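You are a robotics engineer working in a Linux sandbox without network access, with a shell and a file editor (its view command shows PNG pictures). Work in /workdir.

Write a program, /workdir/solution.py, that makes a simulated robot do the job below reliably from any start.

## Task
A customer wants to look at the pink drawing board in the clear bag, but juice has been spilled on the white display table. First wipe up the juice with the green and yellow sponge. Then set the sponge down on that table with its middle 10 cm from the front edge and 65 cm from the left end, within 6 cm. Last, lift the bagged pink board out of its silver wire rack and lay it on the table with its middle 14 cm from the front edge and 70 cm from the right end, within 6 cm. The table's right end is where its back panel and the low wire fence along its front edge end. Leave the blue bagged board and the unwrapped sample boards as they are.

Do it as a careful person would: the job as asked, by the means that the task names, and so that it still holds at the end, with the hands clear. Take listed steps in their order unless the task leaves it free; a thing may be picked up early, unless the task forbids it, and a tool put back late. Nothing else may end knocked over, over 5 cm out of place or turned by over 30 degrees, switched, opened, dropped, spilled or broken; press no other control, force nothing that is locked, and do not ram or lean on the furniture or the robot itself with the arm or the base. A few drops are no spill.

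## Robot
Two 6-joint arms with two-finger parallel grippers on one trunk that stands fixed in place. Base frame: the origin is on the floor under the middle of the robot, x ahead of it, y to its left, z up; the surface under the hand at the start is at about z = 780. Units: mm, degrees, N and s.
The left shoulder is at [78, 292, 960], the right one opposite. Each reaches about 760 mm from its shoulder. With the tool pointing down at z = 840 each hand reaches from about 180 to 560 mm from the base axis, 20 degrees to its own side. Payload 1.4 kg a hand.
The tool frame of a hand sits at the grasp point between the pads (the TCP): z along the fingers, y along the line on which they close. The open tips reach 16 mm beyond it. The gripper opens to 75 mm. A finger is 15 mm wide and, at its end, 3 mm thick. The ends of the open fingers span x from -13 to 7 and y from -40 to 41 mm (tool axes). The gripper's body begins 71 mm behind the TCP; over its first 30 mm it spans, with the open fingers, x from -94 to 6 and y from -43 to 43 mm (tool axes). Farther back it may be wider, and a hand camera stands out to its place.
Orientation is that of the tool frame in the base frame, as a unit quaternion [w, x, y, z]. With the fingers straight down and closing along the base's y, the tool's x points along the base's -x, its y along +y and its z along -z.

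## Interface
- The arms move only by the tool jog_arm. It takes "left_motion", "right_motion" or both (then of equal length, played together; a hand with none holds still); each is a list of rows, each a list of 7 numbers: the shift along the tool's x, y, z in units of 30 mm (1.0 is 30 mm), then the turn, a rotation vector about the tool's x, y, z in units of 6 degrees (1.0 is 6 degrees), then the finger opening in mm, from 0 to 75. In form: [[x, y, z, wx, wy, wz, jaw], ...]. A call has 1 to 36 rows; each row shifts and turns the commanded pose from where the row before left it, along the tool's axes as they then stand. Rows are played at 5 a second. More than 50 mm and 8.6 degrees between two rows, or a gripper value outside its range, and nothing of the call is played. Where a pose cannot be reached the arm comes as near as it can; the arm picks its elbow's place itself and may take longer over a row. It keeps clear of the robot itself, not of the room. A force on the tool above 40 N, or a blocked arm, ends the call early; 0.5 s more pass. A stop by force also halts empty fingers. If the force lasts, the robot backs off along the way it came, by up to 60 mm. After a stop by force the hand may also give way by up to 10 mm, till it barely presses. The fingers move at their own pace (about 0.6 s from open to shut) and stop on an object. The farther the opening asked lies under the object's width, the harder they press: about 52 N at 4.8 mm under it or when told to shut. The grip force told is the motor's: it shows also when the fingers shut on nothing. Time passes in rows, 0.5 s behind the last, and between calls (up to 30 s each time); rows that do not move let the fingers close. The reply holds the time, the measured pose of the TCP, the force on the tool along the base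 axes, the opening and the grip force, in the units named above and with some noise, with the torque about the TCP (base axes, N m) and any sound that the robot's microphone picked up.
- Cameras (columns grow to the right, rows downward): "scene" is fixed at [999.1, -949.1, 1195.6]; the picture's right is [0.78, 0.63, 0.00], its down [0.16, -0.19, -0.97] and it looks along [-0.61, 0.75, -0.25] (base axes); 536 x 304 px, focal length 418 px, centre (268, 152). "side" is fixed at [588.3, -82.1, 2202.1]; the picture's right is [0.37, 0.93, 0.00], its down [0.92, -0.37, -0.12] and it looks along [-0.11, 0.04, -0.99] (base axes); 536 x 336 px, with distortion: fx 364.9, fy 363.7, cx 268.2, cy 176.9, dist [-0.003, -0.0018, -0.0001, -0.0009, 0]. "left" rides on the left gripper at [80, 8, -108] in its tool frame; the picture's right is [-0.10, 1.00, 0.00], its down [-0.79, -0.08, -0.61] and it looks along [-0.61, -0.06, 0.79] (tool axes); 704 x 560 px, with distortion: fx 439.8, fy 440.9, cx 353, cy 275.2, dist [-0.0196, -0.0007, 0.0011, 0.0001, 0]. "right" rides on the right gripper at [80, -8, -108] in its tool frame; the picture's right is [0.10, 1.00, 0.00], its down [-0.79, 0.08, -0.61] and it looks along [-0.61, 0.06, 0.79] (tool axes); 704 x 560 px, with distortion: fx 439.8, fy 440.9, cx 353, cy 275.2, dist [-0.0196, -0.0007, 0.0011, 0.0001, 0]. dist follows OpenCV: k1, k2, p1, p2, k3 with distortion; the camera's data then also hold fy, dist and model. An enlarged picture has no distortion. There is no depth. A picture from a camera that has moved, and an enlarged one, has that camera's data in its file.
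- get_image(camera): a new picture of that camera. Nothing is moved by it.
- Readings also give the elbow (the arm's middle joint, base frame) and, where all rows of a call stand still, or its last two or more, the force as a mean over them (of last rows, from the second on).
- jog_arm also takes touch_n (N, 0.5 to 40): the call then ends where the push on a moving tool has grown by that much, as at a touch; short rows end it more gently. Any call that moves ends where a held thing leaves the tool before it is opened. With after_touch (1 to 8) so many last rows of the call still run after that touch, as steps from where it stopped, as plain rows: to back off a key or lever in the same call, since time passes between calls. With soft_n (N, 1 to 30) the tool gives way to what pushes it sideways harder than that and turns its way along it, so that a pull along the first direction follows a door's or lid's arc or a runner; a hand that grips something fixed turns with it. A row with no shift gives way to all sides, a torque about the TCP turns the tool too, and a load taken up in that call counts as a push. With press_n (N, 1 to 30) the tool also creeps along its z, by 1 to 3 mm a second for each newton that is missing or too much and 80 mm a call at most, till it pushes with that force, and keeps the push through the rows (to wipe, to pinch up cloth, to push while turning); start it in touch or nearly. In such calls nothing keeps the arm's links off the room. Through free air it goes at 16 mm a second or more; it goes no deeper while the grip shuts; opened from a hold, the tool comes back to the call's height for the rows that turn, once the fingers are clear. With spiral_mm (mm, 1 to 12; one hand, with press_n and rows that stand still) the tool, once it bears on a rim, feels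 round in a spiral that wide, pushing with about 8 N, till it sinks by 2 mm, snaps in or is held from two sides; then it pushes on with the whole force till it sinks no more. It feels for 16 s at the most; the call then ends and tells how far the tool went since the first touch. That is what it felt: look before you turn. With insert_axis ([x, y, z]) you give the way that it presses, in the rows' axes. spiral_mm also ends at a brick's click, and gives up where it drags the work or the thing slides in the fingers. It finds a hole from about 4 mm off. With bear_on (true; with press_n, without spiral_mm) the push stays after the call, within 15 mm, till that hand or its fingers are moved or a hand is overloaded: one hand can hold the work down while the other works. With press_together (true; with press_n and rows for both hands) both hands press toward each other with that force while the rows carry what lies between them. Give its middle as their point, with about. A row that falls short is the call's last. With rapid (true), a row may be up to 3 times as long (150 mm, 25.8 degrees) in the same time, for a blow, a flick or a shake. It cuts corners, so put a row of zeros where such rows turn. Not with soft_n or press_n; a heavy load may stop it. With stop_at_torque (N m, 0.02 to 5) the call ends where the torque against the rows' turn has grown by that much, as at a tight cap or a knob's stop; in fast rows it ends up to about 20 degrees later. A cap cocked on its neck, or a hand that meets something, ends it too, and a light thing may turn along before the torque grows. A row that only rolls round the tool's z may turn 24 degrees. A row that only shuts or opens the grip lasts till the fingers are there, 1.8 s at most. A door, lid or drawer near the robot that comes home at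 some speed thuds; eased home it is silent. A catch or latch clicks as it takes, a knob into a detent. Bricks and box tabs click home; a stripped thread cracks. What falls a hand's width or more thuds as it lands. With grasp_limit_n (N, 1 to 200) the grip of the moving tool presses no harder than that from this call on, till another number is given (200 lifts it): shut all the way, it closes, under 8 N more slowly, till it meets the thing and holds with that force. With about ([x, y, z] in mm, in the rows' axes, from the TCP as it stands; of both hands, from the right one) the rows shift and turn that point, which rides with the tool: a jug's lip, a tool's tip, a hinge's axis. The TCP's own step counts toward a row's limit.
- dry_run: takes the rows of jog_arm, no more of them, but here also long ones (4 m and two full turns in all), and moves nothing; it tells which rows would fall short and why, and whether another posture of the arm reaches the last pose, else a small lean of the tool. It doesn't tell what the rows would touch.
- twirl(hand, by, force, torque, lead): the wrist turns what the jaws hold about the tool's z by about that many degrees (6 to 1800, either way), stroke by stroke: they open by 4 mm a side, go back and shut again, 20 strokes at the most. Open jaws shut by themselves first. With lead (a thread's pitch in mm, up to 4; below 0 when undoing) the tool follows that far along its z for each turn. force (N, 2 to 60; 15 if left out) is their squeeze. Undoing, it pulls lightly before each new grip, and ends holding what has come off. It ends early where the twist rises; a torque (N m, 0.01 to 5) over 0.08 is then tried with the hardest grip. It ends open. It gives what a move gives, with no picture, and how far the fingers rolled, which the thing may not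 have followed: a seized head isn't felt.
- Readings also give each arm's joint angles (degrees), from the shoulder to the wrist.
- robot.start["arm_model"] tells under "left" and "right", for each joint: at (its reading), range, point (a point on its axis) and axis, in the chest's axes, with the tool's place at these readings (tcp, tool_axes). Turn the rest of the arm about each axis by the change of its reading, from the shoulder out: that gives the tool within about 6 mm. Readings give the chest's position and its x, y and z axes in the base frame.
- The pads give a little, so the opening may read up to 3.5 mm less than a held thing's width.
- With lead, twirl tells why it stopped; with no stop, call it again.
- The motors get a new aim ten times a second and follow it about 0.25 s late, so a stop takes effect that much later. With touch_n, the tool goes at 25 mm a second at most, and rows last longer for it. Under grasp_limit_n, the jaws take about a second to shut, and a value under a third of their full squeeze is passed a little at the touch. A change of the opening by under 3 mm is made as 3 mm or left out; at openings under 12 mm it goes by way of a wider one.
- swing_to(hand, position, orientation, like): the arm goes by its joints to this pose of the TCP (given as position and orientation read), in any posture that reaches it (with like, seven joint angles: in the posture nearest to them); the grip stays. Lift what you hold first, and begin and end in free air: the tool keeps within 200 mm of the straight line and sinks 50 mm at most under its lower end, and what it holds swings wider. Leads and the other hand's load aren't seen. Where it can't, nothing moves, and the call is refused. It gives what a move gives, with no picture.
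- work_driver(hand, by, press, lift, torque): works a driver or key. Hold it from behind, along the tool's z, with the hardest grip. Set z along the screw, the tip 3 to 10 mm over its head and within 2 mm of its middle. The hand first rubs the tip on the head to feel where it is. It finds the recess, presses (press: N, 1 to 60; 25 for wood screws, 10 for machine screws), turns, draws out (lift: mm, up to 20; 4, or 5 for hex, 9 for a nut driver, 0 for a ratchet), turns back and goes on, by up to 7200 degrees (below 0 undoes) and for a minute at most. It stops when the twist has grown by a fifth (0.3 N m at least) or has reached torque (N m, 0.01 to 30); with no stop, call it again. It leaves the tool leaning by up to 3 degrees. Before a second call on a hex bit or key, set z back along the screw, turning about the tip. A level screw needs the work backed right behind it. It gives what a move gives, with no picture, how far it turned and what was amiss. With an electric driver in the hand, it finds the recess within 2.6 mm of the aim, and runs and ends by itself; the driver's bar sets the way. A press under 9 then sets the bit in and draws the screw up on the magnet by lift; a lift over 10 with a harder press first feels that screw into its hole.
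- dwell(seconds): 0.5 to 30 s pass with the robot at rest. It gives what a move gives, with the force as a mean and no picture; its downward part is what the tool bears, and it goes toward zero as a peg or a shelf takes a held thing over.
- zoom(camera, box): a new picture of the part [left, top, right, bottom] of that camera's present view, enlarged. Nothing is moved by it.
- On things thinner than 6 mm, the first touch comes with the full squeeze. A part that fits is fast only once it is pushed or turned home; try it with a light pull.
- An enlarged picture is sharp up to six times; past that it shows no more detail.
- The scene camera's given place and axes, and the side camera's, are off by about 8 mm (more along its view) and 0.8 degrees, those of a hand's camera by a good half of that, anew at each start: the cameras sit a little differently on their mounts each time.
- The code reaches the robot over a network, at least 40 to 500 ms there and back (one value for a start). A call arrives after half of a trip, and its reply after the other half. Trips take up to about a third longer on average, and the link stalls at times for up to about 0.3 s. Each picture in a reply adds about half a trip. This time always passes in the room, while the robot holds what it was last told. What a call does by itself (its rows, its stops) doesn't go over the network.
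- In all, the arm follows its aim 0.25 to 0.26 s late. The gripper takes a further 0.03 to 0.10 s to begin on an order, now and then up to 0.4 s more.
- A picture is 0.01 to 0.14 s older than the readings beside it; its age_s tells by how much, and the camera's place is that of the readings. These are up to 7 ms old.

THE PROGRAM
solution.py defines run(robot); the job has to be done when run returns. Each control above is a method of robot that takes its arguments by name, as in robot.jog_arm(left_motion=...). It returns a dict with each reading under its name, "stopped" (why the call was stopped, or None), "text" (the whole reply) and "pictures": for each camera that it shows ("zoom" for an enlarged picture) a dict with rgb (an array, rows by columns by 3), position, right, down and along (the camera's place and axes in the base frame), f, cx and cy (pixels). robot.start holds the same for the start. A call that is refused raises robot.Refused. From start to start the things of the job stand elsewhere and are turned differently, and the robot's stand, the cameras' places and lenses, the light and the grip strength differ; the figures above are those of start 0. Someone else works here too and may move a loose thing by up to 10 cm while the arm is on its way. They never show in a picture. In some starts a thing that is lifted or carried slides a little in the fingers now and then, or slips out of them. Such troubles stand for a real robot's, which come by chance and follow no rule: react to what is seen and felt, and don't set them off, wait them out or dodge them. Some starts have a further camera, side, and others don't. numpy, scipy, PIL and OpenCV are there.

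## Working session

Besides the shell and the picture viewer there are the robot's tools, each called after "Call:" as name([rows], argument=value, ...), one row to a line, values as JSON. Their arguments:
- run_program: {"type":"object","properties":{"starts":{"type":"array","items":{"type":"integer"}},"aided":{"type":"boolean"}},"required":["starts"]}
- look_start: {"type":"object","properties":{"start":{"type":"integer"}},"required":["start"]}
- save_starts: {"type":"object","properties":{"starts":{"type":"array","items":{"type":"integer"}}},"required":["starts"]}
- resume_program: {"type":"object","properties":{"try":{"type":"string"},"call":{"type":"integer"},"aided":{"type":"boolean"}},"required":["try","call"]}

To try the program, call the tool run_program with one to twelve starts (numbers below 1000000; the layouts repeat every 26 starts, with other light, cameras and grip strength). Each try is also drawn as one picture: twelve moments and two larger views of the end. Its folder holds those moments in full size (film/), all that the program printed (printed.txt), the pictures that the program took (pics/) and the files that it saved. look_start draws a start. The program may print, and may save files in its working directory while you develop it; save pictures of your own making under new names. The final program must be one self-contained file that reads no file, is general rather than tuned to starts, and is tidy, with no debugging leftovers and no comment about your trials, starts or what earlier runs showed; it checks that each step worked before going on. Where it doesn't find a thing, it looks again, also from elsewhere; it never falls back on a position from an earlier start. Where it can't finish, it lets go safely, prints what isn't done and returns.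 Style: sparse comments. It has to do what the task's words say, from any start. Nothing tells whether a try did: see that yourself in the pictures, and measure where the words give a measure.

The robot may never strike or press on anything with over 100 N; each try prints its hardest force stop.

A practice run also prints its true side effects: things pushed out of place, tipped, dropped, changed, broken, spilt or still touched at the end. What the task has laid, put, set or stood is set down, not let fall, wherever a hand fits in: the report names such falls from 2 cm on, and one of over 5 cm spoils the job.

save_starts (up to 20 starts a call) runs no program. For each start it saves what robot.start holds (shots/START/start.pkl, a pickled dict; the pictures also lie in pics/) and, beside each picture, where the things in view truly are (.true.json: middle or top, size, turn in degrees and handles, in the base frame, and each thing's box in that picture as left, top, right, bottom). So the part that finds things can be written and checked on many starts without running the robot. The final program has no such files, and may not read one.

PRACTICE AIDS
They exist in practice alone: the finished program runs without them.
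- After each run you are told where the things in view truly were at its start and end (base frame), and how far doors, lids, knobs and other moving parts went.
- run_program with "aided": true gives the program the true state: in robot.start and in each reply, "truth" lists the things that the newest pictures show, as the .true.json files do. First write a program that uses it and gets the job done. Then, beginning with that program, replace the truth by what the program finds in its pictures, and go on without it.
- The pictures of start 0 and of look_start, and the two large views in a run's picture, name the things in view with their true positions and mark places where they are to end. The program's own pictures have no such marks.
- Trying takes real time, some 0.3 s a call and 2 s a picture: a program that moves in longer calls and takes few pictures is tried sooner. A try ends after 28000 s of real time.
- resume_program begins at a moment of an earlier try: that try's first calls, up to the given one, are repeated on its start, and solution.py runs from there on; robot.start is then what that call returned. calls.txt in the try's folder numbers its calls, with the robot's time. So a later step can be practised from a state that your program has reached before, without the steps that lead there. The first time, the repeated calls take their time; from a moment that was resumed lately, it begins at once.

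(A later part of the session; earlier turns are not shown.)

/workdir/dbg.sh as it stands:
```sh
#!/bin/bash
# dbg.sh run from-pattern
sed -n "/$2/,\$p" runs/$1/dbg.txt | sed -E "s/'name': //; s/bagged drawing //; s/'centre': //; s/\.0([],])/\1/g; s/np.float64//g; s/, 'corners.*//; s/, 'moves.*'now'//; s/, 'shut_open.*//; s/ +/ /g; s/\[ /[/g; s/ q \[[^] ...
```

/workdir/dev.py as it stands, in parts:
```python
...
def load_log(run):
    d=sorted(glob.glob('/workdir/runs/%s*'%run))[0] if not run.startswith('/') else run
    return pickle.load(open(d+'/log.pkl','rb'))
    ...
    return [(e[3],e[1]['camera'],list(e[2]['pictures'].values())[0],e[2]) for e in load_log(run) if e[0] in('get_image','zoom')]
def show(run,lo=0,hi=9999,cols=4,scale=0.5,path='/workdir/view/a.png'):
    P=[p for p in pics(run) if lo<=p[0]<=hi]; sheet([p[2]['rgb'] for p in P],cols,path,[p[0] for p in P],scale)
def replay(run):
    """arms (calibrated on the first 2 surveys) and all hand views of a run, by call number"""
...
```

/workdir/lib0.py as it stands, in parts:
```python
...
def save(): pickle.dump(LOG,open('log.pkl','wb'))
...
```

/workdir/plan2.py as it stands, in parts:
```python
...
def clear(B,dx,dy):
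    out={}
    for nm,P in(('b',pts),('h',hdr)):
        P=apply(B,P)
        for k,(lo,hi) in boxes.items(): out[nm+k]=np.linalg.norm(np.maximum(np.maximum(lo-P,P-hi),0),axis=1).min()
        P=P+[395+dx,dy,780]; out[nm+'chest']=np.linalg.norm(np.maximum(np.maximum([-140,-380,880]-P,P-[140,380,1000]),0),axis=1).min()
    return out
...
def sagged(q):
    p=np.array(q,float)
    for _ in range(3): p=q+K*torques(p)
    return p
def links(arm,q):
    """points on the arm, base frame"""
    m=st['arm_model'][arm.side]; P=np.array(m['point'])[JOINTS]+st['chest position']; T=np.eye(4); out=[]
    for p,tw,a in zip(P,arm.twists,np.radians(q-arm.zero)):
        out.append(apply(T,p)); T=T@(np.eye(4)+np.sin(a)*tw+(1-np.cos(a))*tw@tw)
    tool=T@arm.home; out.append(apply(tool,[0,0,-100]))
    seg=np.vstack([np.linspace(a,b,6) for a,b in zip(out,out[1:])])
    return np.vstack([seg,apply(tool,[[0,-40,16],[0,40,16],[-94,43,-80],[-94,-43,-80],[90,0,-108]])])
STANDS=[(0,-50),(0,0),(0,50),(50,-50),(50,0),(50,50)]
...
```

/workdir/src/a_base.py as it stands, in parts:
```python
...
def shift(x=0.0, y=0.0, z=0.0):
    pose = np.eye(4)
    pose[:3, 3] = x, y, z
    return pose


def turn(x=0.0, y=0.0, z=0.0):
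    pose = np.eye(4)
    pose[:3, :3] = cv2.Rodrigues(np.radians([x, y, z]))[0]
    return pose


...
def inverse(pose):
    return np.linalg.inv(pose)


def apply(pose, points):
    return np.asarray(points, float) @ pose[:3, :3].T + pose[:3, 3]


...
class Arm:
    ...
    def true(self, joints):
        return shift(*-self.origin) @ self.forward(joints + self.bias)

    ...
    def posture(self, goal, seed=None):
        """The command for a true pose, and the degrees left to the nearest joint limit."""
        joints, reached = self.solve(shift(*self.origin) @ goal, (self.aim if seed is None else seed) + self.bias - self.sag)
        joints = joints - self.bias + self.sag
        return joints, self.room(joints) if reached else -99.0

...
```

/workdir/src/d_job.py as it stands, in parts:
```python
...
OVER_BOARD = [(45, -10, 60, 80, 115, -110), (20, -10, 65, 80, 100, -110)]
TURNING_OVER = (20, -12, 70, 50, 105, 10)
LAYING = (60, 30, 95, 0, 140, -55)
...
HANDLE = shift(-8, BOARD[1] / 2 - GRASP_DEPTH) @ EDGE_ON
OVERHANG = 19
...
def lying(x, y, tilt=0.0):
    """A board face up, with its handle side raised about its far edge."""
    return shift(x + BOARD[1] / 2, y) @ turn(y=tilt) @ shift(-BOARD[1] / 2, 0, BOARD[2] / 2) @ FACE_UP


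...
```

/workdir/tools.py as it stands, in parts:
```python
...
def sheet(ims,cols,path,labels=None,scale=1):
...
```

Call:
run_program(starts=[10,16,3,7], aided=true)

```text
start 10: the program ran to its end; ended at 154 s after 105 calls; force stops 0; side effects: sponge was laid on the spill, not wiped over it; picture: runs/020_start10/film.png
truly, at the start (base frame, mm): sponge middle [489.0, 256.0, 796.0]; display table front top [535.0, 400.0, 780.0], turned -90.0 degrees; bagged drawing board middle [418.0, -422.0, 908.0], turned -90.0 degrees
truly, at the end (base frame, mm): sponge middle [500.0, 257.0, 796.0]; display table front top [535.0, 400.0, 780.0], turned -90.0 degrees; bagged drawing board middle [527.0, 39.0, 814.0], turned 101.0 degrees
truly, parts that move: header card turns from 0 (shut) to 90 (open) degrees: 14.2 at the start, -79.9 to 19.4 on the way, 9.9 at the end; eraser slider slides from 0 (shut) to 250 (open) mm: 0 at the start, 0 to 0 on the way, 0 at the end

start 16: the program ran to its end; ended at 232 s after 145 calls; force stops 0; side effects: board front is still touched; board front was dropped, not set down; sponge was laid on the spill, not wiped over it; bagged drawing board was let fall 31 cm into its place; picture: runs/020_start16/film.png
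truly, at the start (base frame, mm): sponge middle [545.0, 333.0, 796.0]; display table front top [585.0, 350.0, 780.0], turned -90.0 degrees; bagged drawing board middle [468.0, -472.0, 908.0], turned -90.0 degrees
truly, at the end (base frame, mm): sponge middle [545.0, 333.0, 796.0]; display table front top [585.0, 350.0, 780.0], turned -90.0 degrees; bagged drawing board middle [218.0, 5.0, 485.0], turned 99.0 degrees
truly, parts that move: header card turns from 0 (shut) to 90 (open) degrees: 14.2 at the start, -90 to 25.4 on the way, -48.7 at the end; eraser slider slides from 0 (shut) to 250 (open) mm: 0 at the start, 0 to 0 on the way, 0 at the end
Not done: lay the board on the table, check the sponge's place (the board is not seen in its place).

start 3: the program ran to its end; ended at 152 s after 106 calls; force stops 0; side effects: sponge was laid on the spill, not wiped over it; picture: runs/020_start3/film.png
truly, at the start (base frame, mm): sponge middle [435.0, 353.0, 796.0]; display table front top [535.0, 450.0, 780.0], turned -90.0 degrees; bagged drawing board middle [418.0, -372.0, 908.0], turned -90.0 degrees; three-hoop board rack middle [583.0, -416.0, 864.0], turned -90.0 degrees; small gift box lid middle [770.0, 25.0, 848.0], turned -86.0 degrees; small gift box middle [770.0, 25.0, 819.0], turned -86.0 degrees; carded letter set middle [406.0, -58.0, 524.0], turned -90.0 degrees; carded letter set middle [393.0, -54.0, 524.0], turned -90.0 degrees; carded letter set middle [381.0, -50.0, 524.0], turned -90.0 degrees; carded letter set middle [368.0, -58.0, 524.0], turned -90.0 degrees; carded letter set middle [356.0, -54.0, 524.0], turned -90.0 degrees; carded letter set middle [343.0, -50.0, 524.0], turned -90.0 degrees; header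 card middle [421.0, -624.0, 922.0], turned to 14.2 degrees (shut 0.0, open 90.0)
truly, at the end (base frame, mm): sponge middle [459.0, 352.0, 801.0]; display table front top [535.0, 450.0, 780.0], turned -90.0 degrees; bagged drawing board middle [527.0, 73.0, 802.0], turned 99.0 degrees
truly, parts that move: header card turns from 0 (shut) to 90 (open) degrees: 14.2 at the start, -75.6 to 14.3 on the way, -10.8 at the end; eraser slider slides from 0 (shut) to 250 (open) mm: 0 at the start, 0 to 0 on the way, 0 at the end

start 7: the program ran to its end; ended at 170 s after 119 calls; force stops 0; side effects: sponge was laid on the spill, not wiped over it; picture: runs/020_start7/film.png
truly, at the start (base frame, mm): sponge middle [476.0, 465.0, 796.0]; display table front top [535.0, 450.0, 780.0], turned -90.0 degrees; bagged drawing board middle [419.0, -380.0, 908.0], turned -90.0 degrees; three-hoop board rack middle [585.0, -416.0, 864.0], turned -89.0 degrees; small gift box lid middle [770.0, 25.0, 848.0], turned -86.0 degrees; small gift box middle [770.0, 25.0, 819.0], turned -86.0 degrees; carded letter set middle [406.0, -58.0, 524.0], turned -90.0 degrees; carded letter set middle [393.0, -54.0, 524.0], turned -90.0 degrees; carded letter set middle [381.0, -50.0, 524.0], turned -90.0 degrees; carded letter set middle [368.0, -58.0, 524.0], turned -90.0 degrees; carded letter set middle [356.0, -54.0, 524.0], turned -90.0 degrees; carded letter set middle [343.0, -50.0, 524.0], turned -90.0 degrees; header card middle [425.0, -632.0, 921.0], turned to 13.8 degrees (shut 0.0, open 90.0)
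truly, at the end (base frame, mm): sponge middle [476.0, 465.0, 796.0]; display table front top [535.0, 450.0, 780.0], turned -90.0 degrees; bagged drawing board middle [527.0, 78.0, 798.0], turned 90.0 degrees
truly, parts that move: header card turns from 0 (shut) to 90 (open) degrees: 13.8 at the start, -69.8 to 13.8 on the way, 0.8 at the end; eraser slider slides from 0 (shut) to 250 (open) mm: 0 at the start, 0 to 0 on the way, 0 at the end
```

```bash
cd /workdir && ./dbg.sh 020_start16 "grasp_limit_n.: 200" 190 | head -75; for s in 10 3 7; do echo == $s; grep -E "inhand|slid|left [-0-9]|REGRASP|FORCED|SLIPPED" runs/020_start$s/dbg.txt | cut -c1-120; done
```

```text
[47] right play 3 {'grasp_limit_n': 200} p [-35.4 -480.3 209.6] err [1.9 1.8 0.1 -0.3 -0. 0.1] F [-1.5 -0.2 1.8] w 35.3 
[49] inhand [-6. 1.7 94.1] w 35.3 [468, -472, 908] -90.0 128 [782, 1033]
[50] right play 6 p [-28.2 -471.9 253.4] err [0.3 -26.8 9.4 5.8 0.2 1.5] F [0.2 0.2 -5.4] w 35.3 
[51] right play 2 p [-20.7 -473. 262.4] err [-0.8 -15.2 7.9 2.9 0.2 1. ] F [0.5 -1.2 -2.4] w 38.4 
[52] right play 3 p [-18. -472.8 270. ] err [-0.7 -8.1 4.1 1.6 0.3 0.7] F [-0.1 -0.2 -1.7] w 0.0 
[52] FORCED
[54] inhand [-6.4 -52.8 162. ] w 0.0 [489, -461, 884] -90.0 143 [774, 993]
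[54] slid -20.4
[55] right play 7 p [-14.1 -448.2 377.4] err [-1. -2.3 -0.8 -0.2 -0.1 -0.3] F [-4.3 2.7 -5.9] w 0.0 
[55] SLIPPED board
[56] right play 13 p [-44.9 -205.4 519. ] err [5. -0. 2.8 -0.2 1.1 -0. ] F [1.4 -0.1 1.4] w 74.9 
[57] left play 1 p [-91.7 172.8 508.8] err [-1.4 -1.4 1.9 0.4 -0.3 0.1] F [0.2 0.1 -0. ] w 74.9 
[58] board [49.8 -115. 25.1] axes [-12.4 -55.5 -6.7] [-18.5 10.6 -53.2] misfit 3.8 score -0.19
[59] left play 3 p [-57.8 260.7 469.6] err [1.5 1.8 -2.3 -0.8 0.2 0.4] F [-0.2 -1.5 4.8] w 74.9 
[60] board [142. 84.5 22.2] axes [-37.8 -39.7 16.6] [-15.7 -7.9 -54.5] misfit 3.6 score 0.12
[61] left play 4 p [-126.4 153.5 528. ] err [-1.1 -0.1 1.2 0.1 -0.3 -0.3] F [1.8 0.3 4.2] w 74.9 
[62] board [99.6 87.5 98.1] axes [-36.4 -43.1 10. ] [-21.3 5.8 -52.9] misfit 2.7 score 0.24
[63] left play 3 p [-86.9 226.5 489.9] err [0.1 1.9 -4.3 -1. 0.1 0.3] F [-1.9 -0.8 1.7] w 74.9 
[64] board [51.3 -43.2 114.9] axes [-5.2 -56.7 -6.8] [-27.3 8.5 -49.7] misfit 4.4 score -0.04
[65] left play 2 p [-94.9 227.7 524.6] err [-2. -2.6 3.6 0.8 -0.3 0.2] F [-0.1 3.8 -5.9] w 74.9 
[66] board [63.9 -79.8 21.3] axes [-20.3 -52.4 11. ] [-1.7 -11.2 -56.2] misfit 3.4 score 0.14
[67] left play 3 p [-75.1 309.4 485.5] err [0.6 0. 0.7 -0.4 -0.1 0.3] F [0.6 -2.7 4.7] w 74.9 
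[68] board [62.1 -139.4 17.9] axes [-11.2 -56.2 -1.9] [0.3 1.9 -57.3] misfit 4.4 score 0.02
[68] truth {'board', [489, -461, 884], 'yaw': -90, 'tilt': 143, 'foot_top_z': [774, 993]}
[69] right play 20 p [-93.6 -370.2 452.5] err [0.8 1.6 -0.5 -0.6 -0.1 -0.4] F [1.2 1.5 0.8] w 74.9 
[70] board [47.9 -460.6 107.3] axes [-0.1 57.3 -1.3] [34.3 1.1 45.9] misfit 0.8 score 0.89
[70] truth {'board', [489, -461, 884], 'yaw': -90, 'tilt': 143, 'foot_top_z': [774, 993]}
[71] right play 7 p [-152.7 -465.8 254.7] err [-0.2 -2. -0.4 0.6 -0.3 0.4] F [1.7 -2. 1.7] w 74.9 
[72] board [48.3 -460.6 105.6] axes [0.3 57.3 -1.8] [34. 1.3 46.1] misfit 0.8 score 0.93
[72] truth {'board', [489, -461, 884], 'yaw': -90, 'tilt': 143, 'foot_top_z': [774, 993]}
[73] right play 5 p [-105. -463.3 221.3] err [0.7 2. -3.4 -0.4 0. -0.5] F [-0.7 -0.6 1. ] w 74.9 
[74] right play 1 p [-103.2 -465. 217.1] err [-0.8 -0.4 0.6 -0.1 0. 0.1] F [0.3 -0.8 1.6] w 74.9 
[75] board [48. -460.5 105.2] axes [0.4 57.3 -1.7] [34.4 1.1 45.8] misfit 0.7 score 0.84
[75] truth {'board', [489, -461, 884], 'yaw': -90, 'tilt': 143, 'foot_top_z': [774, 993]}
[76] right play 6 p [-35.3 -464.4 160.4] err [1.9 -6. 0.8 0.7 0.3 0.7] F [-3.8 2.8 0.1] w 74.9 
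[77] right play 3 {'grasp_limit_n': 200} p [-31.7 -466.4 164.7] err [-0.1 -0.4 1.2 -0.2 0.2 0.3] F [-0.8 0.4 1.1] w 35.3 
[79] inhand [-3.3 4.7 86.7] w 35.3 [489, -461, 884] -90.0 143 [776, 992]
[80] text ['heard: pop']
[80] right play 6 p [-27.1 -453.4 194.3] err [3.9 -44. 7.6 8.1 0.5 2.9] F [-1.8 0.9 -8.3] w 35.3 
[82] inhand [-3.5 4. 87. ] w 35.3 [489, -448, 909] -92.0 139 [797, 1021]
[82] slid -3.6
[83] right play 7 p [-21.7 -433. 288.9] err [-0.6 -48. 10.2 9.6 -0.1 3.6] F [3.7 -3.4 -2.9] w 35.3 
[85] inhand [-3. 6.7 86. ] w 35.3 [495, -428, 1006] -93.0 141 [895, 1118]
[85] slid -3.5
[86] right play 5 p [-34.5 -415.5 358.9] err [-3.3 -41.3 7.4 8.3 -0.7 3.8] F [1.1 -0.6 -4. ] w 35.3 
[88] inhand [1.4 11.7 84.1] w 35.3 [498, -410, 1101] -93.0 158 [1023, 1179]
[88] slid -3.3
[89] right play 19 p [-52.5 -206.2 478.4] err [45.9 -6.2 4.7 1. 9.7 -2.5] F [-0.6 -1.4 -7.3] w 35.3 
[90] inhand [-7.1 1.9 82. ] w 35.3 [471, -207, 1209] -8.0 94 [940, 1477]
[91] right play 21 p [-14.6 -17.7 200.6] err [-2.2 30.9 4.2 -6.2 -1.8 -3.5] F [1.3 4.9 -2.9] w 35.3 
[92] inhand [3.1 -8.8 79.5] w 35.3 [520, -27, 937] 93.0 27 [841, 1033]
[93] left play 4 p [-92.6 175.9 510. ] err [0.6 -3.3 0. 0. -0.2 -0.3] F [1.6 1.7 -1.1] w 74.9 
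[94] board [76.1 -26. 159. ] axes [2.4 -57.1 3.9] [-25.5 -4.5 -51.1] misfit 1.8 score 0.51
[94] truth {'board', [520, -27, 937], 'yaw': 93, 'tilt': 27, 'foot_top_z': [841, 1033]}
[94] held [-1.2 2.7 0.8 0.4 -1.2 1. ]
[95] right play 7 p [-1.9 -12.7 120.3] err [-6. 11.2 0.1 -2.4 -1.8 0.5] F [-0.3 0.5 0.4] w 35.3 
[96] right play 6 p [-4.6 -11.7 90.3] err [-7.1 -5.2 -1.4 0.2 -1.7 2.3] F [-0.7 -1. 2.4] w 35.3 
[97] right play 3 {'grasp_limit_n': 4} p [-4.2 -12.6 89. ] err [-6.2 -4. -0.7 0.2 -1.6 2.3] F [-0.5 -0.2 1.5] w 35.7 
[98] right play 10 p [-14. -14.9 43.4] err [-3.9 -25.1 -6.1 4.8 1. 2.6] F [-1.9 -0.7 4.8] w 49.4 
[99] truth {'board', [531, -18, 816], 'yaw': 92, 'tilt': 5, 'foot_top_z': [777, 856]}
[100] right play 3 p [-19.3 -14.8 27.5] err [-4. -8.4 -4.2 1.2 -0.3 1. ] F [-1.1 -0.7 2. ] w 74.9 
[101] right play 2 p [-21.1 -21.1 11.7] err [2.3 3. -0.9 -0.5 0.4 -0.5] F [-2.2 -1.8 3. ] w 74.9 
[102] right play 1 p [-20. -18.7 12. ] err [-0.1 2.3 -0.1 -0.5 -0.2 -0.3] F [-2.6 -1.6 3.1] w 74.9 
[103] truth {'board', [526, -19, 806], 'yaw': 93, 'tilt': 5, 'foot_top_z': [776, 836]}
[104] right play 15 p [-81.7 -20.3 72.4] err [1.7 7.6 8.8 -1.3 0.8 -1. ] F [-2.8 -2.7 -2.2] w 74.9 
[105] left play 1 p [-93.1 175.2 510.7] err [0.3 -2.6 -0.7 -0.1 -0.2 -0.2] F [0.3 0.8 -2. ] w 74.9 
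[106] board [99. -24.2 18.4] axes [1.8 -57.3 1.3] [-2.5 -1.4 -57.2] misfit 1.3 score 0.86
[106] truth {'board', [525, -19, 806], 'yaw': 93, 'tilt': 5, 'foot_top_z': [774, 837]}
[107] right play 3 {'grasp_limit_n': 20} p [-81.2 -18.6 75.5] err [-0.8 3.1 0.4 -0.3 0.1 -0.4] F [0. 0.9 -1.2] w 0.0 
[108] right play 8 p [-76.5 35.8 39.7] err [-0.4 -5.9 -4.7 0.6 -0.1 0.7] F [-0.2 -1.1 3.4] w 0.0 
[109] right play 1 p [-76. 35.8 39.5] err [-0.2 -6.2 -4.2 0.8 0.2 -0.2] F [-2. -1.5 5.4] w 0.0 
[110] right play 1 p [-76.1 35.3 38.8] err [0.2 -5.5 -4. 1.1 0.4 -0.1] F [-3.2 -3.1 8.4] w 0.0 
[111] right play 1 p [-77.3 35.1 34.5] err [-0.1 -1.7 -1.4 0.9 0.7 -0.3] F [-6. -4.5 8.4] w 0.0 
[112] right play 9 p [-74.8 34. 0. ] err [-35.3 48.8 1.1 -8.3 -6.9 -1.5] F [-15. -0.7 6.4] w 0.0 
[113] left play 1 p [-93.4 174.8 511.2] err [0.2 -2. -1.2 -0.3 -0.2 -0.2] F [0. 1. -1.4] w 74.9 
== 10
[49]    inhand [ 8.   2.4 98.5] w 35.4 [417.0, -422.0, 908.0] -90.0 129 [783.0, 1033.0]
[52] FORCED
[54]    inhand [  2.5  -5.7 131.3] w 36.0 [432.0, -413.0, 920.0] -93.0 124 [781.0, 1059.0]
[54] slid 34.6
[54] REGRASP
[56]    inhand [  6.3   0.6 130.8] w 35.4 [415.0, -420.0, 909.0] -91.0 128 [774.0, 1043.0]
[58]    inhand [  5.   -0.1 131.6] w 50.4 [415.0, -421.0, 908.0] -91.0 129 [781.0, 1035.0]
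[60]    inhand [ 7.7 -0.7 96.8] w 50.4 [415.0, -421.0, 908.0] -91.0 129 [781.0, 1035.0]
[61] left -1.07505641931766
[64]    inhand [ 7.7  2.7 95.5] w 35.4 [416.0, -421.0, 908.0] -91.0 129 [781.0, 1036.0]
[67]    inhand [ 6.9  0.6 95.3] w 35.4 [416.0, -411.0, 948.0] -93.0 127 [820.0, 1076.0]
[67] slid -3.0
[70]    inhand [ 5.1  1.1 94.2] w 35.4 [422.0, -387.0, 1057.0] -92.0 130 [934.0, 1180.0]
[70] slid -3.1
[73]    inhand [ 7.3  2.9 92.6] w 35.4 [419.0, -368.0, 1131.0] -93.0 144 [1027.0, 1235.0]
[73] slid -3.1
[75]    inhand [ 9.1  3.6 93.7] w 35.4 [471.0, -205.0, 1186.0] -3.0 93 [916.0, 1457.0]
[77]    inhand [16.1  2.7 96.3] w 35.4 [470.0, 32.0, 939.0] 91.0 25 [848.0, 1030.0]
== 3
[50]    inhand [ 4.7 -2.3 99.1] w 35.4 [418.0, -372.0, 908.0] -90.0 128 [783.0, 1033.0]
[53] FORCED
[55]    inhand [  2.1 -10.4 123.7] w 35.8 [425.0, -363.0, 923.0] -92.0 123 [790.0, 1055.0]
[55] slid 20.4
[55] REGRASP
[57]    inhand [  4.6  -4.3 123.2] w 35.4 [419.0, -370.0, 908.0] -90.0 128 [782.0, 1034.0]
[59]    inhand [  5.4  -4.8 122.9] w 50.2 [419.0, -370.0, 908.0] -90.0 128 [782.0, 1034.0]
[61]    inhand [ 9.3 -3.7 98.5] w 50.2 [419.0, -370.0, 908.0] -90.0 128 [782.0, 1034.0]
[62] left -1.029480326665721
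[65]    inhand [ 8.7 -3.8 98. ] w 35.4 [419.0, -370.0, 908.0] -90.0 128 [782.0, 1034.0]
[68]    inhand [ 7.6 -5.  98.4] w 35.4 [416.0, -362.0, 946.0] -91.0 126 [816.0, 1076.0]
[68] slid -0.3
[71]    inhand [ 7.3 -5.1 97.9] w 35.4 [422.0, -335.0, 1049.0] -91.0 129 [923.0, 1176.0]
[71] slid -0.5
[74]    inhand [ 8.1 -3.3 96.1] w 35.4 [419.0, -317.0, 1123.0] -92.0 143 [1017.0, 1229.0]
[74] slid 0.4
[76]    inhand [ 9.2 -2.5 95.2] w 35.4 [472.0, -210.0, 1185.0] 3.0 90 [915.0, 1455.0]
[78]    inhand [ 8.3 -3.8 94.6] w 35.4 [473.0, 80.0, 936.0] 93.0 25 [848.0, 1024.0]
== 7
[64]    inhand [ 21.5  -1.8 107.3] w 35.4 [419.0, -380.0, 908.0] -90.0 128 [782.0, 1033.0]
[67] FORCED
[69]    inhand [ 25.1 -11.7 144.5] w 35.6 [438.0, -364.0, 918.0] -92.0 124 [785.0, 1051.0]
[69] slid 37.0
[69] REGRASP
[71]    inhand [ 27.7  -2.2 145. ] w 35.4 [420.0, -372.0, 908.0] -91.0 128 [778.0, 1038.0]
[73]    inhand [ 27.1   1.7 142.3] w 50.2 [420.0, -372.0, 908.0] -91.0 128 [778.0, 1038.0]
[75]    inhand [ 27.4  -3.6 107.2] w 50.2 [420.0, -372.0, 908.0] -91.0 128 [778.0, 1038.0]
[76] left 1.2644310746880956
[79]    inhand [ 27.   -2.6 107. ] w 35.4 [420.0, -372.0, 908.0] -91.0 128 [778.0, 1038.0]
[82]    inhand [ 26.6  -6.4 107.5] w 35.4 [419.0, -363.0, 945.0] -92.0 126 [815.0, 1076.0]
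[82] slid 1.1
[85]    inhand [ 22.8  -6.8 107.8] w 35.4 [427.0, -338.0, 1049.0] -92.0 129 [921.0, 1176.0]
[85] slid 1.1
[88]    inhand [ 23.9 -10.3 109.3] w 35.4 [423.0, -321.0, 1123.0] -93.0 143 [1021.0, 1226.0]
[88] slid 0.9
[90]    inhand [ 37.6  -0.8 107.6] w 35.4 [470.0, -210.0, 1157.0] -2.0 93 [886.0, 1429.0]
[92]    inhand [ 28.   11.4 118.4] w 35.4 [477.0, 75.0, 937.0] 93.0 25 [850.0, 1025.0]
```

View /workdir/runs/020_start16/film.png

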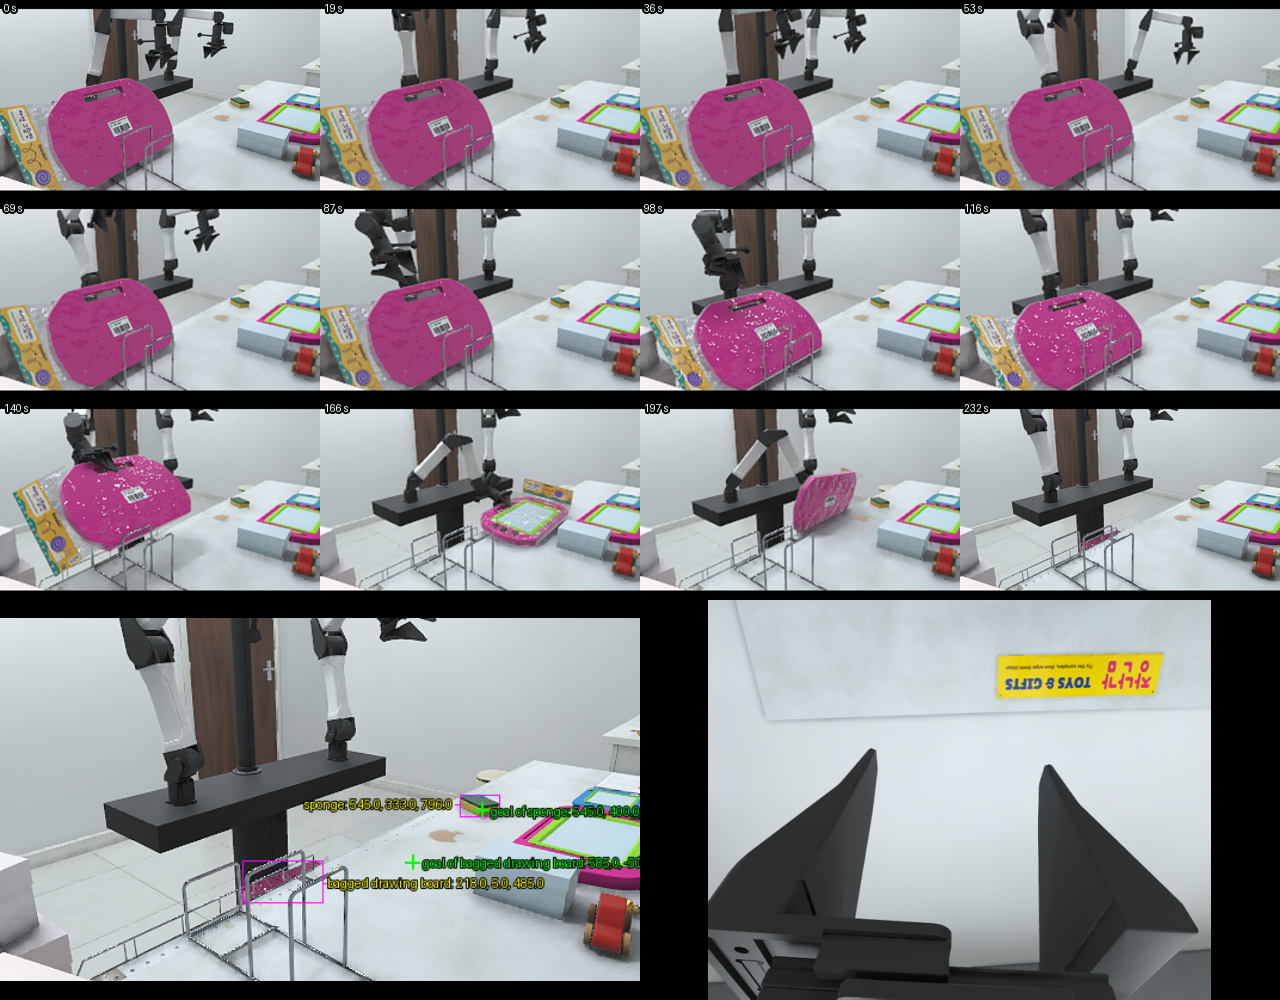

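```bash
cd /workdir && python - <<'E'
from dev import *
arms,V,T=replay('020_start16')
ims=[V[k].rgb for k in V if 98<=k<=114][:4]
print([k for k in V if 98<=k<=114])
sheet(ims,2,'/workdir/view/a.png',[k for k in V if 98<=k<=114][:4],0.9)
E
for d in runs/01[78]*; do echo -n "$d "; sed -n "/grasp_limit_n.: 4}/,\$p" $d/dbg.txt | grep -E "truth|^\[[0-9]+\] board" | sed -n 3,4p | sed -E "s/.*'centre': (\[[^]]*\]).*'yaw': ([-0-9.]*)(, 'tilt': ([0-9]*))?.*/T \1 \2 tilt \4/; s/axes.*misfit/ /" | tr '\n' ' '; echo; done
```

```text
[99, 103, 106, 114]
runs/017_start1 [108] board [84.9 30.1 31.3]   1.2 score 0.95 T [531.0, 31.0, 798.0] 92.0 tilt 0 
runs/017_start10 [104] board [119.8  40.7  29.9]   1.0 score 0.88 T [518.0, 37.0, 798.0] 90.0 tilt 0 
runs/017_start11 
runs/017_start12 [119] board [85.5 87.9 27.5]   1.4 score 0.95 T [483.0, 86.0, 798.0] 93.0 tilt 0 
runs/017_start15 [120] board [95.8 35.5 25.9]   1.1 score 0.97 T [494.0, 34.0, 798.0] 93.0 tilt 0 
runs/017_start16 [108] board [111.1 -18.8  31. ]   1.0 score 0.89 T [558.0, -23.0, 798.0] 91.0 tilt 0 
runs/017_start17 [103] board [84.7 35.1 29.1]   1.0 score 0.95 T [482.0, 34.0, 798.0] 92.0 tilt 0 
runs/017_start18 [119] board [80.  37.7 30.1]   1.1 score 0.95 T [477.0, 38.0, 798.0] 92.0 tilt 0 
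runs/017_start19 [122] board [82.1 -9.1 32. ]   0.9 score 0.9 T [479.0, -13.0, 798.0] 93.0 tilt 0 
runs/017_start3 [105] board [80.  76.9 26.9]   1.5 score 0.93 T [478.0, 78.0, 798.0] 92.0 tilt 0 
runs/017_start7 [119] board [78.6 81.2 29.7]   1.3 score 0.98 T [478.0, 80.0, 798.0] 93.0 tilt 0 
runs/017_start8 
runs/018_start10 [107] board [87.8 42.7 30.8]   0.7 score 0.95 T [485.0, 41.0, 798.0] 91.0 tilt 0 
runs/018_start11 [121] board [77.7 74.7 27.9]   1.0 score 0.95 T [477.0, 74.0, 798.0] 93.0 tilt 0 
runs/018_start16 [108] board [ 87.1 -20.2  30.4]   0.6 score 0.93 T [535.0, -24.0, 798.0] 90.0 tilt 0 
runs/018_start8 [122] board [85.5 44.5 29.3]   0.8 score 0.93 T [485.0, 41.0, 798.0] 92.0 tilt 0 
```

View /workdir/view/a.png

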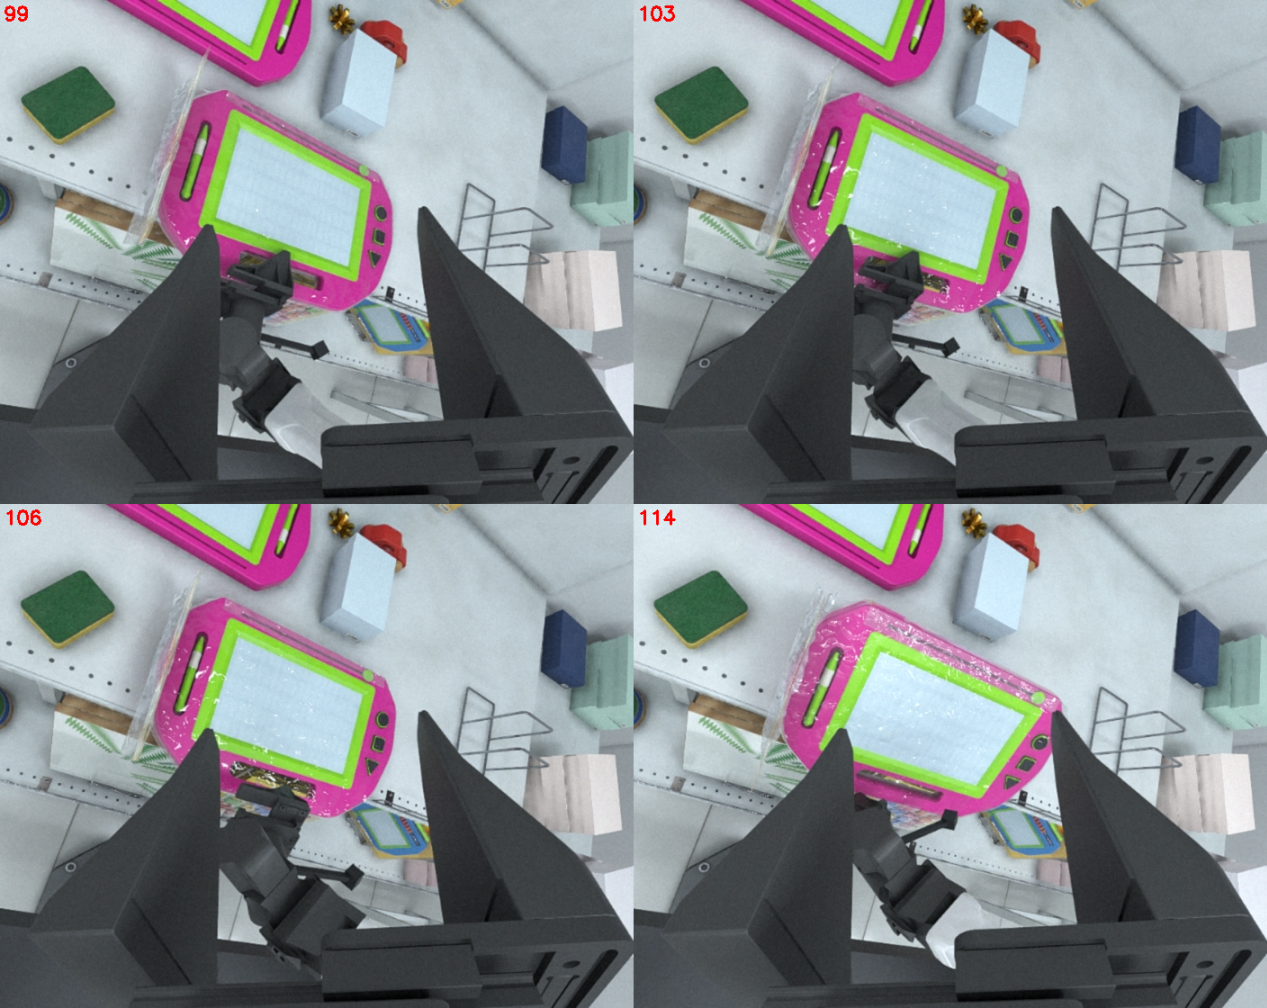

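```bash
cd /workdir && cat > solution.py <<'E'
from PIL import Image
def run(robot):
    r=robot.zoom(camera="scene", box=[280,100,480,230])
    Image.fromarray(r["pictures"]["zoom"]["rgb"]).save("z.png")
    for t in r.get("truth",[]):
        if 'board' in t['name'] or 'header' in t['name'] or 'sponge' in t['name']: print({k:v for k,v in t.items() if k!='box'})
E
grep -h "header" runs/018_start16/dbg.txt | head -3; python - <<'E'
from dev import *
for run in ('018_start16','019_start16','020_start16','018_start10','020_start7'):
    L=load_log(run); out=[]
    for e in L[1:]:
        if isinstance(e[2],dict) and e[2].get('pictures'):
            for t in e[2].get('truth',[]):
                if t['name']=='header card': out.append((e[3],t.get('now') or t.get('moves')))
    print(run,out)
E
```

```text
018_start16 [(8, 14.2), (74, 14.2), (77, 14.2), (80, 14.3), (81, 14.3), (83, 5.1), (84, 5.0), (86, -15.4), (87, -18.1), (89, -32.1), (90, -34.1), (92, -72.7), (94, -60.5), (96, 21.7), (101, 8.4), (105, 7.6), (108, 0.8), (114, 0.8), (117, 0.8), (124, 0.8)]
019_start16 [(8, 14.2), (42, 14.2), (45, 14.2), (48, 14.0), (49, 14.0), (53, 2.5), (54, 2.5), (56, 10.9), (58, 10.9), (61, 11.5), (62, 11.5), (64, 0.7), (65, 0.7), (67, -16.2), (68, -18.7), (70, -32.5), (71, -34.6), (73, -81.5), (75, -89.9), (77, -89.9), (82, -87.4), (85, -88.9), (88, -88.4), (94, -88.0)]
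020_start16 [(8, 14.2), (42, 14.2), (45, 14.2), (48, 14.0), (49, 14.0), (53, 22.2), (54, 22.2), (72, 22.2), (75, 22.2), (78, 23.0), (79, 23.0), (81, 9.7), (82, 9.6), (84, -30.5), (85, -32.4), (87, -41.2), (88, -41.9), (90, -87.3), (92, -89.9), (94, -89.8), (99, -87.3), (103, -89.9), (106, -90.0), (114, -88.4), (116, -88.4), (119, -86.9), (121, -86.9), (123, -86.9), (125, -86.9), (127, -86.9), (129, -86.9)]
018_start10 [(6, 14.2), (8, 14.2), (70, 14.2), (72, 14.2), (77, 14.2), (80, 13.2), (81, 13.2), (83, 5.1), (84, 5.1), (86, -14.7), (87, -16.4), (89, -30.6), (90, -32.1), (92, -65.5), (94, -30.0), (96, 21.6), (101, 8.1), (104, 7.8), (107, 0.8), (113, 0.8), (116, 0.8), (123, 0.8)]
020_start7 [(7, 13.8), (9, 13.8), (26, 13.8), (28, 13.8), (30, 13.8), (32, 13.8), (34, 13.8), (36, 13.8), (38, 13.8), (40, 13.8), (42, 13.8), (44, 13.8), (46, 13.8), (48, 13.8), (50, 13.8), (52, 13.8), (55, 13.8), (57, 13.8), (60, 13.8), (63, 13.7), (64, 13.7), (68, 0.2), (69, 0.2), (71, 12.6), (73, 12.4), (75, 12.4), (76, 12.4), (77, 12.4), (79, 12.0), (81, 1.9), (82, 1.2), (84, -16.0), (85, -17.4), (87, -31.2), (88, -32.5), (90, -69.8), (92, -60.1), (94, -15.9), (99, 8.2), (102, 7.8), (105, 0.8), (111, 0.8), (114, 0.8)]
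```

Call:
resume_program(try="020_start16", call=106, aided=true)

```text
start 16: the program ran to its end; ended at 177 s after 1 calls; force stops 0; side effects: sponge was laid on the spill, not wiped over it; picture: runs/021_start16/film.png
truly, at the start (base frame, mm): sponge middle [545.0, 333.0, 796.0]; display table front top [585.0, 350.0, 780.0], turned -90.0 degrees; bagged drawing board middle [468.0, -472.0, 908.0], turned -90.0 degrees
truly, at the end (base frame, mm): sponge middle [545.0, 333.0, 796.0]; display table front top [585.0, 350.0, 780.0], turned -90.0 degrees; bagged drawing board middle [525.0, -19.0, 806.0], turned 93.0 degrees; header card middle [502.0, 198.0, 836.0], turned to -90.0 degrees (shut 0.0, open 90.0); carded letter set middle [393.0, -150.0, 524.0], turned -90.0 degrees; leaf picture middle [424.0, 160.0, 534.0], turned -90.0 degrees; leaf picture middle [409.0, 165.0, 534.0], turned -90.0 degrees; carded letter set middle [406.0, -154.0, 524.0], turned -90.0 degrees; leaf picture middle [393.0, 170.0, 534.0], turned -90.0 degrees; carded letter set middle [431.0, -150.0, 524.0], turned -90.0 degrees; carded letter set middle [418.0, -158.0, 524.0], turned -90.0 degrees; carded letter set middle [443.0, -154.0, 524.0], turned -90.0 degrees; leaf picture middle [440.0, 170.0, 534.0], turned -90.0 degrees; leaf picture middle [455.0, 165.0, 534.0], turned -90.0 degrees; carded letter set middle [456.0, -158.0, 524.0], turned -90.0 degrees
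truly, parts that move: header card turns from 0 (shut) to 90 (open) degrees: 14.2 at the start, -90 to 25.4 on the way, -90 at the end; eraser slider slides from 0 (shut) to 250 (open) mm: 0 at the start, 0 to 0 on the way, 0 at the end
{'name': 'sponge', 'centre': [545.0, 333.0, 796.0], 'corners': [[599.0, 337.0, 783.0], [520.0, 381.0, 783.0], [491.0, 328.0, 783.0], [570.0, 285.0, 797.0]], 'top_z': 812.0}
{'name': 'bagged drawing board', 'centre': [525.0, -19.0, 806.0], 'size': [458.0, 291.0, 36.0], 'yaw': 93.0, 'tilt': 5, 'foot_top_z': [774.0, 837.0]}
{'name': 'header card', 'centre': [502.0, 198.0, 836.0], 'moves': 'turns', 'axis': [-0.99, -0.05, -0.09], 'pivot': [520.0, 199.0, 803.0], 'now': -90.0, 'shut_open': [0.0, 90.0]}
```

View /workdir/runs/021_start16/z.png

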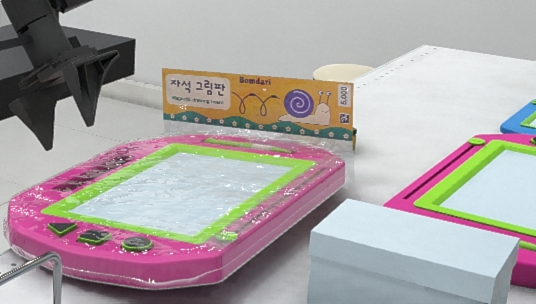

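```bash
cd /workdir && cat plan2.py; python - <<'E'
from dev import *
import glob
for d in sorted(glob.glob('/workdir/runs/01[78]*')):
    L=load_log(d); out=[]
    for e in L[1:]:
        if isinstance(e[2],dict) and e[2].get('pictures'):
            for t in e[2].get('truth',[]):
                if t['name']=='header card': out.append(t.get('now'))
    if out: k=int(np.argmin(out)); print(d[-11:],out[k:k+4])
E
```

```text
import sys; sys.path.insert(0,'/workdir')
from dev import *
st=pickle.load(open('/workdir/shots/0/start.pkl','rb')); R=Arm(Fake(st),'right'); Lf=Arm(Fake(st),'left')
FACE_UP=axes([0,-1,0],[-1,0,0],[0,0,-1])
def hold(b,u=0,v=118): return shift(u,v,0)@turn(z=-b)@axes([1,0,0],[0,0,1],[0,-1,0])
def lay(cx,cy,phi,th): return shift(cx,cy,0)@turn(z=phi)@shift(145)@turn(y=th)@shift(-145,0,18)@FACE_UP
def racked(lean,head=0): return turn(z=head)@turn(y=-lean)@axes([0,1,0],[0,0,1],[1,0,0])
OUT=[(115,145),(190,95),(215,50),(225,-10),(218,-75),(200,-115),(165,-145)]
pts=np.vstack([slab(OUT,36),[[u,v,18*s] for u in(-110,-55,0,55,110) for v in(-145,145) for s in(1,-1)]])
hdr=np.array([[-218-104*np.cos(a),v,-104*np.sin(a)] for a in np.radians([-30,0,45,90]) for v in(-135,0,135)])
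boxes={'table':([0,-700,-50],[800,1100,0]),'gift':([293,-85,0],[455,35,80]),'sample':([285,100,0],[560,560,36]),'hoop1':([20,-523,0],[26,-408,100]),'hoop2':([165,-523,0],[171,-408,170]),'hoop3':([257,-523,0],[263,-408,145]),'fence':([3,-700,0],[12,-190,45]),'stack':([-100,-1000,0],[330,-700,200])}
H=hold(0,-8)
def clear(B,dx,dy):
    out={}
    for nm,P in(('b',pts),('h',hdr)):
        P=apply(B,P)
        for k,(lo,hi) in boxes.items(): out[nm+k]=np.linalg.norm(np.maximum(np.maximum(lo-P,P-hi),0),axis=1).min()
        P=P+[395+dx,dy,780]; out[nm+'chest']=np.linalg.norm(np.maximum(np.maximum([-140,-380,880]-P,P-[140,380,1000]),0),axis=1).min()
    return out
def torques(q):
    pose,tw=R.forward(q,True); c=apply(pose@inverse(H),[-8,0,0])
    return np.array([(t[:3]@np.r_[c,1])@[0,0,-5.5] for t in tw])/1000
K=np.array([0,0.37,0.7,5.1,5.8,5.8])
def sagged(q):
    p=np.array(q,float)
    for _ in range(3): p=q+K*torques(p)
    return p
def links(arm,q):
    """points on the arm, base frame"""
    m=st['arm_model'][arm.side]; P=np.array(m['point'])[JOINTS]+st['chest position']; T=np.eye(4); out=[]
    for p,tw,a in zip(P,arm.twists,np.radians(q-arm.zero)):
        out.append(apply(T,p)); T=T@(np.eye(4)+np.sin(a)*tw+(1-np.cos(a))*tw@tw)
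    tool=T@arm.home; out.append(apply(tool,[0,0,-100]))
    seg=np.vstack([np.linspace(a,b,6) for a,b in zip(out,out[1:])])
    return np.vstack([seg,apply(tool,[[0,-40,16],[0,40,16],[-94,43,-80],[-94,-43,-80],[90,0,-108]])])
STANDS=[(0,-50),(0,0),(0,50),(50,-50),(50,0),(50,50)]
if __name__=='__main__':
    print(R.limits.T); print(np.array(st['arm_model']['right']['point']).round())
    for cmd,got in [((20,-5,75,55,105,10),(19.8,-4.2,77,61.2,103.5,10.3)),((62.9,26.4,94.8,15,144.5,-51.1),(63,27.2,95.7,18.4,138.6,-49.8))]:
        print(np.array(got)-cmd, torques(np.array(got))*10, sagged(np.array(cmd))-cmd)
/017_start1 [-84.6, -71.0, 7.3, 38.2]
017_start10 [-69.0, -11.9, 4.9, 9.7]
017_start11 [14.2, 14.2, 14.2, 14.2]
017_start12 [-69.4, -57.2, -3.4, 9.7]
017_start15 [-81.7, -47.3, 9.8, 8.0]
017_start16 [-67.8, -30.2, 30.7, 31.9]
017_start17 [-62.8, -31.4, 24.6, 9.7]
017_start18 [-67.8, -52.0, -1.7, 9.8]
017_start19 [-74.2, -50.9, 19.0, 39.5]
/017_start3 [-73.8, -69.7, -32.1, 9.8]
/017_start7 [-67.3, -39.4, 12.6, 9.8]
/017_start8 [-87.3, -87.3, -87.2, -87.1]
018_start10 [-65.5, -30.0, 21.6, 8.1]
018_start11 [-72.9, -72.0, 1.2, 8.4]
018_start16 [-72.7, -60.5, 21.7, 8.4]
/018_start8 [-82.9, -63.8, 8.3, 7.6]
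```

```bash
cd /workdir && cat > /tmp/p3.py <<'E'
from plan2 import *
import plan2
plan2.H=HANDLE
def path(qs):
    return np.vstack([np.linspace(a,b,25) for a,b in zip(qs,qs[1:])])
for dipz,dip in((0,0),(50,20),(50,-20),(40,20),(40,-20)):
  print('dip',dipz,dip)
  for dx,dy in STANDS:
    R.origin=np.array([395.+dx,0,780]); Lf.origin=R.origin
    y=dy+10+22
    hover=shift(-10,0,130)@lying(HANDLE[1,3]-OVERHANG,y,20)@HANDLE
    qh,room=R.posture(hover,np.array(LAYING,float))
    qd,room2=R.posture(shift(z=dipz)@hover@turn(z=dip),qh)
    worst={}; LL=links(Lf,np.array(OVER_BOARD[0],float))
    for q in path([np.array(TURNING_OVER,float),qd,qh]):
        B=shift(0,-dy)@R.true(sagged(q))@inverse(HANDLE)
        c=clear(B,dx,dy)
        P=apply(shift(395+dx,dy,780)@B,np.vstack([pts,hdr])); c['left']=np.linalg.norm(P[:,None]-LL[None],axis=2).min()
        for k,v in c.items(): worst[k]=min(worst.get(k,1e9),v)
    B=R.true(sagged(qd))@inverse(HANDLE)
    print(dx,dy,qd,round(room2),'hdr end z',apply(B,[[-229,0,0],[229,0,0]])[:,2],{k:round(v) for k,v in worst.items() if v<90 or k=='left'})
E
PYTHONPATH=/workdir python /tmp/p3.py
```

```text
Traceback (most recent call last):
  File "/tmp/p3.py", line 1, in <module>
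    from plan2 import *
  File "/workdir/plan2.py", line 2, in <module>
    from dev import *
  File "/workdir/dev.py", line 8, in <module>
    exec(compile(source(),'src','exec'))
    ~~~~^^^^^^^^^^^^^^^^^^^^^^^^^^^^^^^^
  File "src", line 4, in <module>
ModuleNotFoundError: No module named 'cv2'
```

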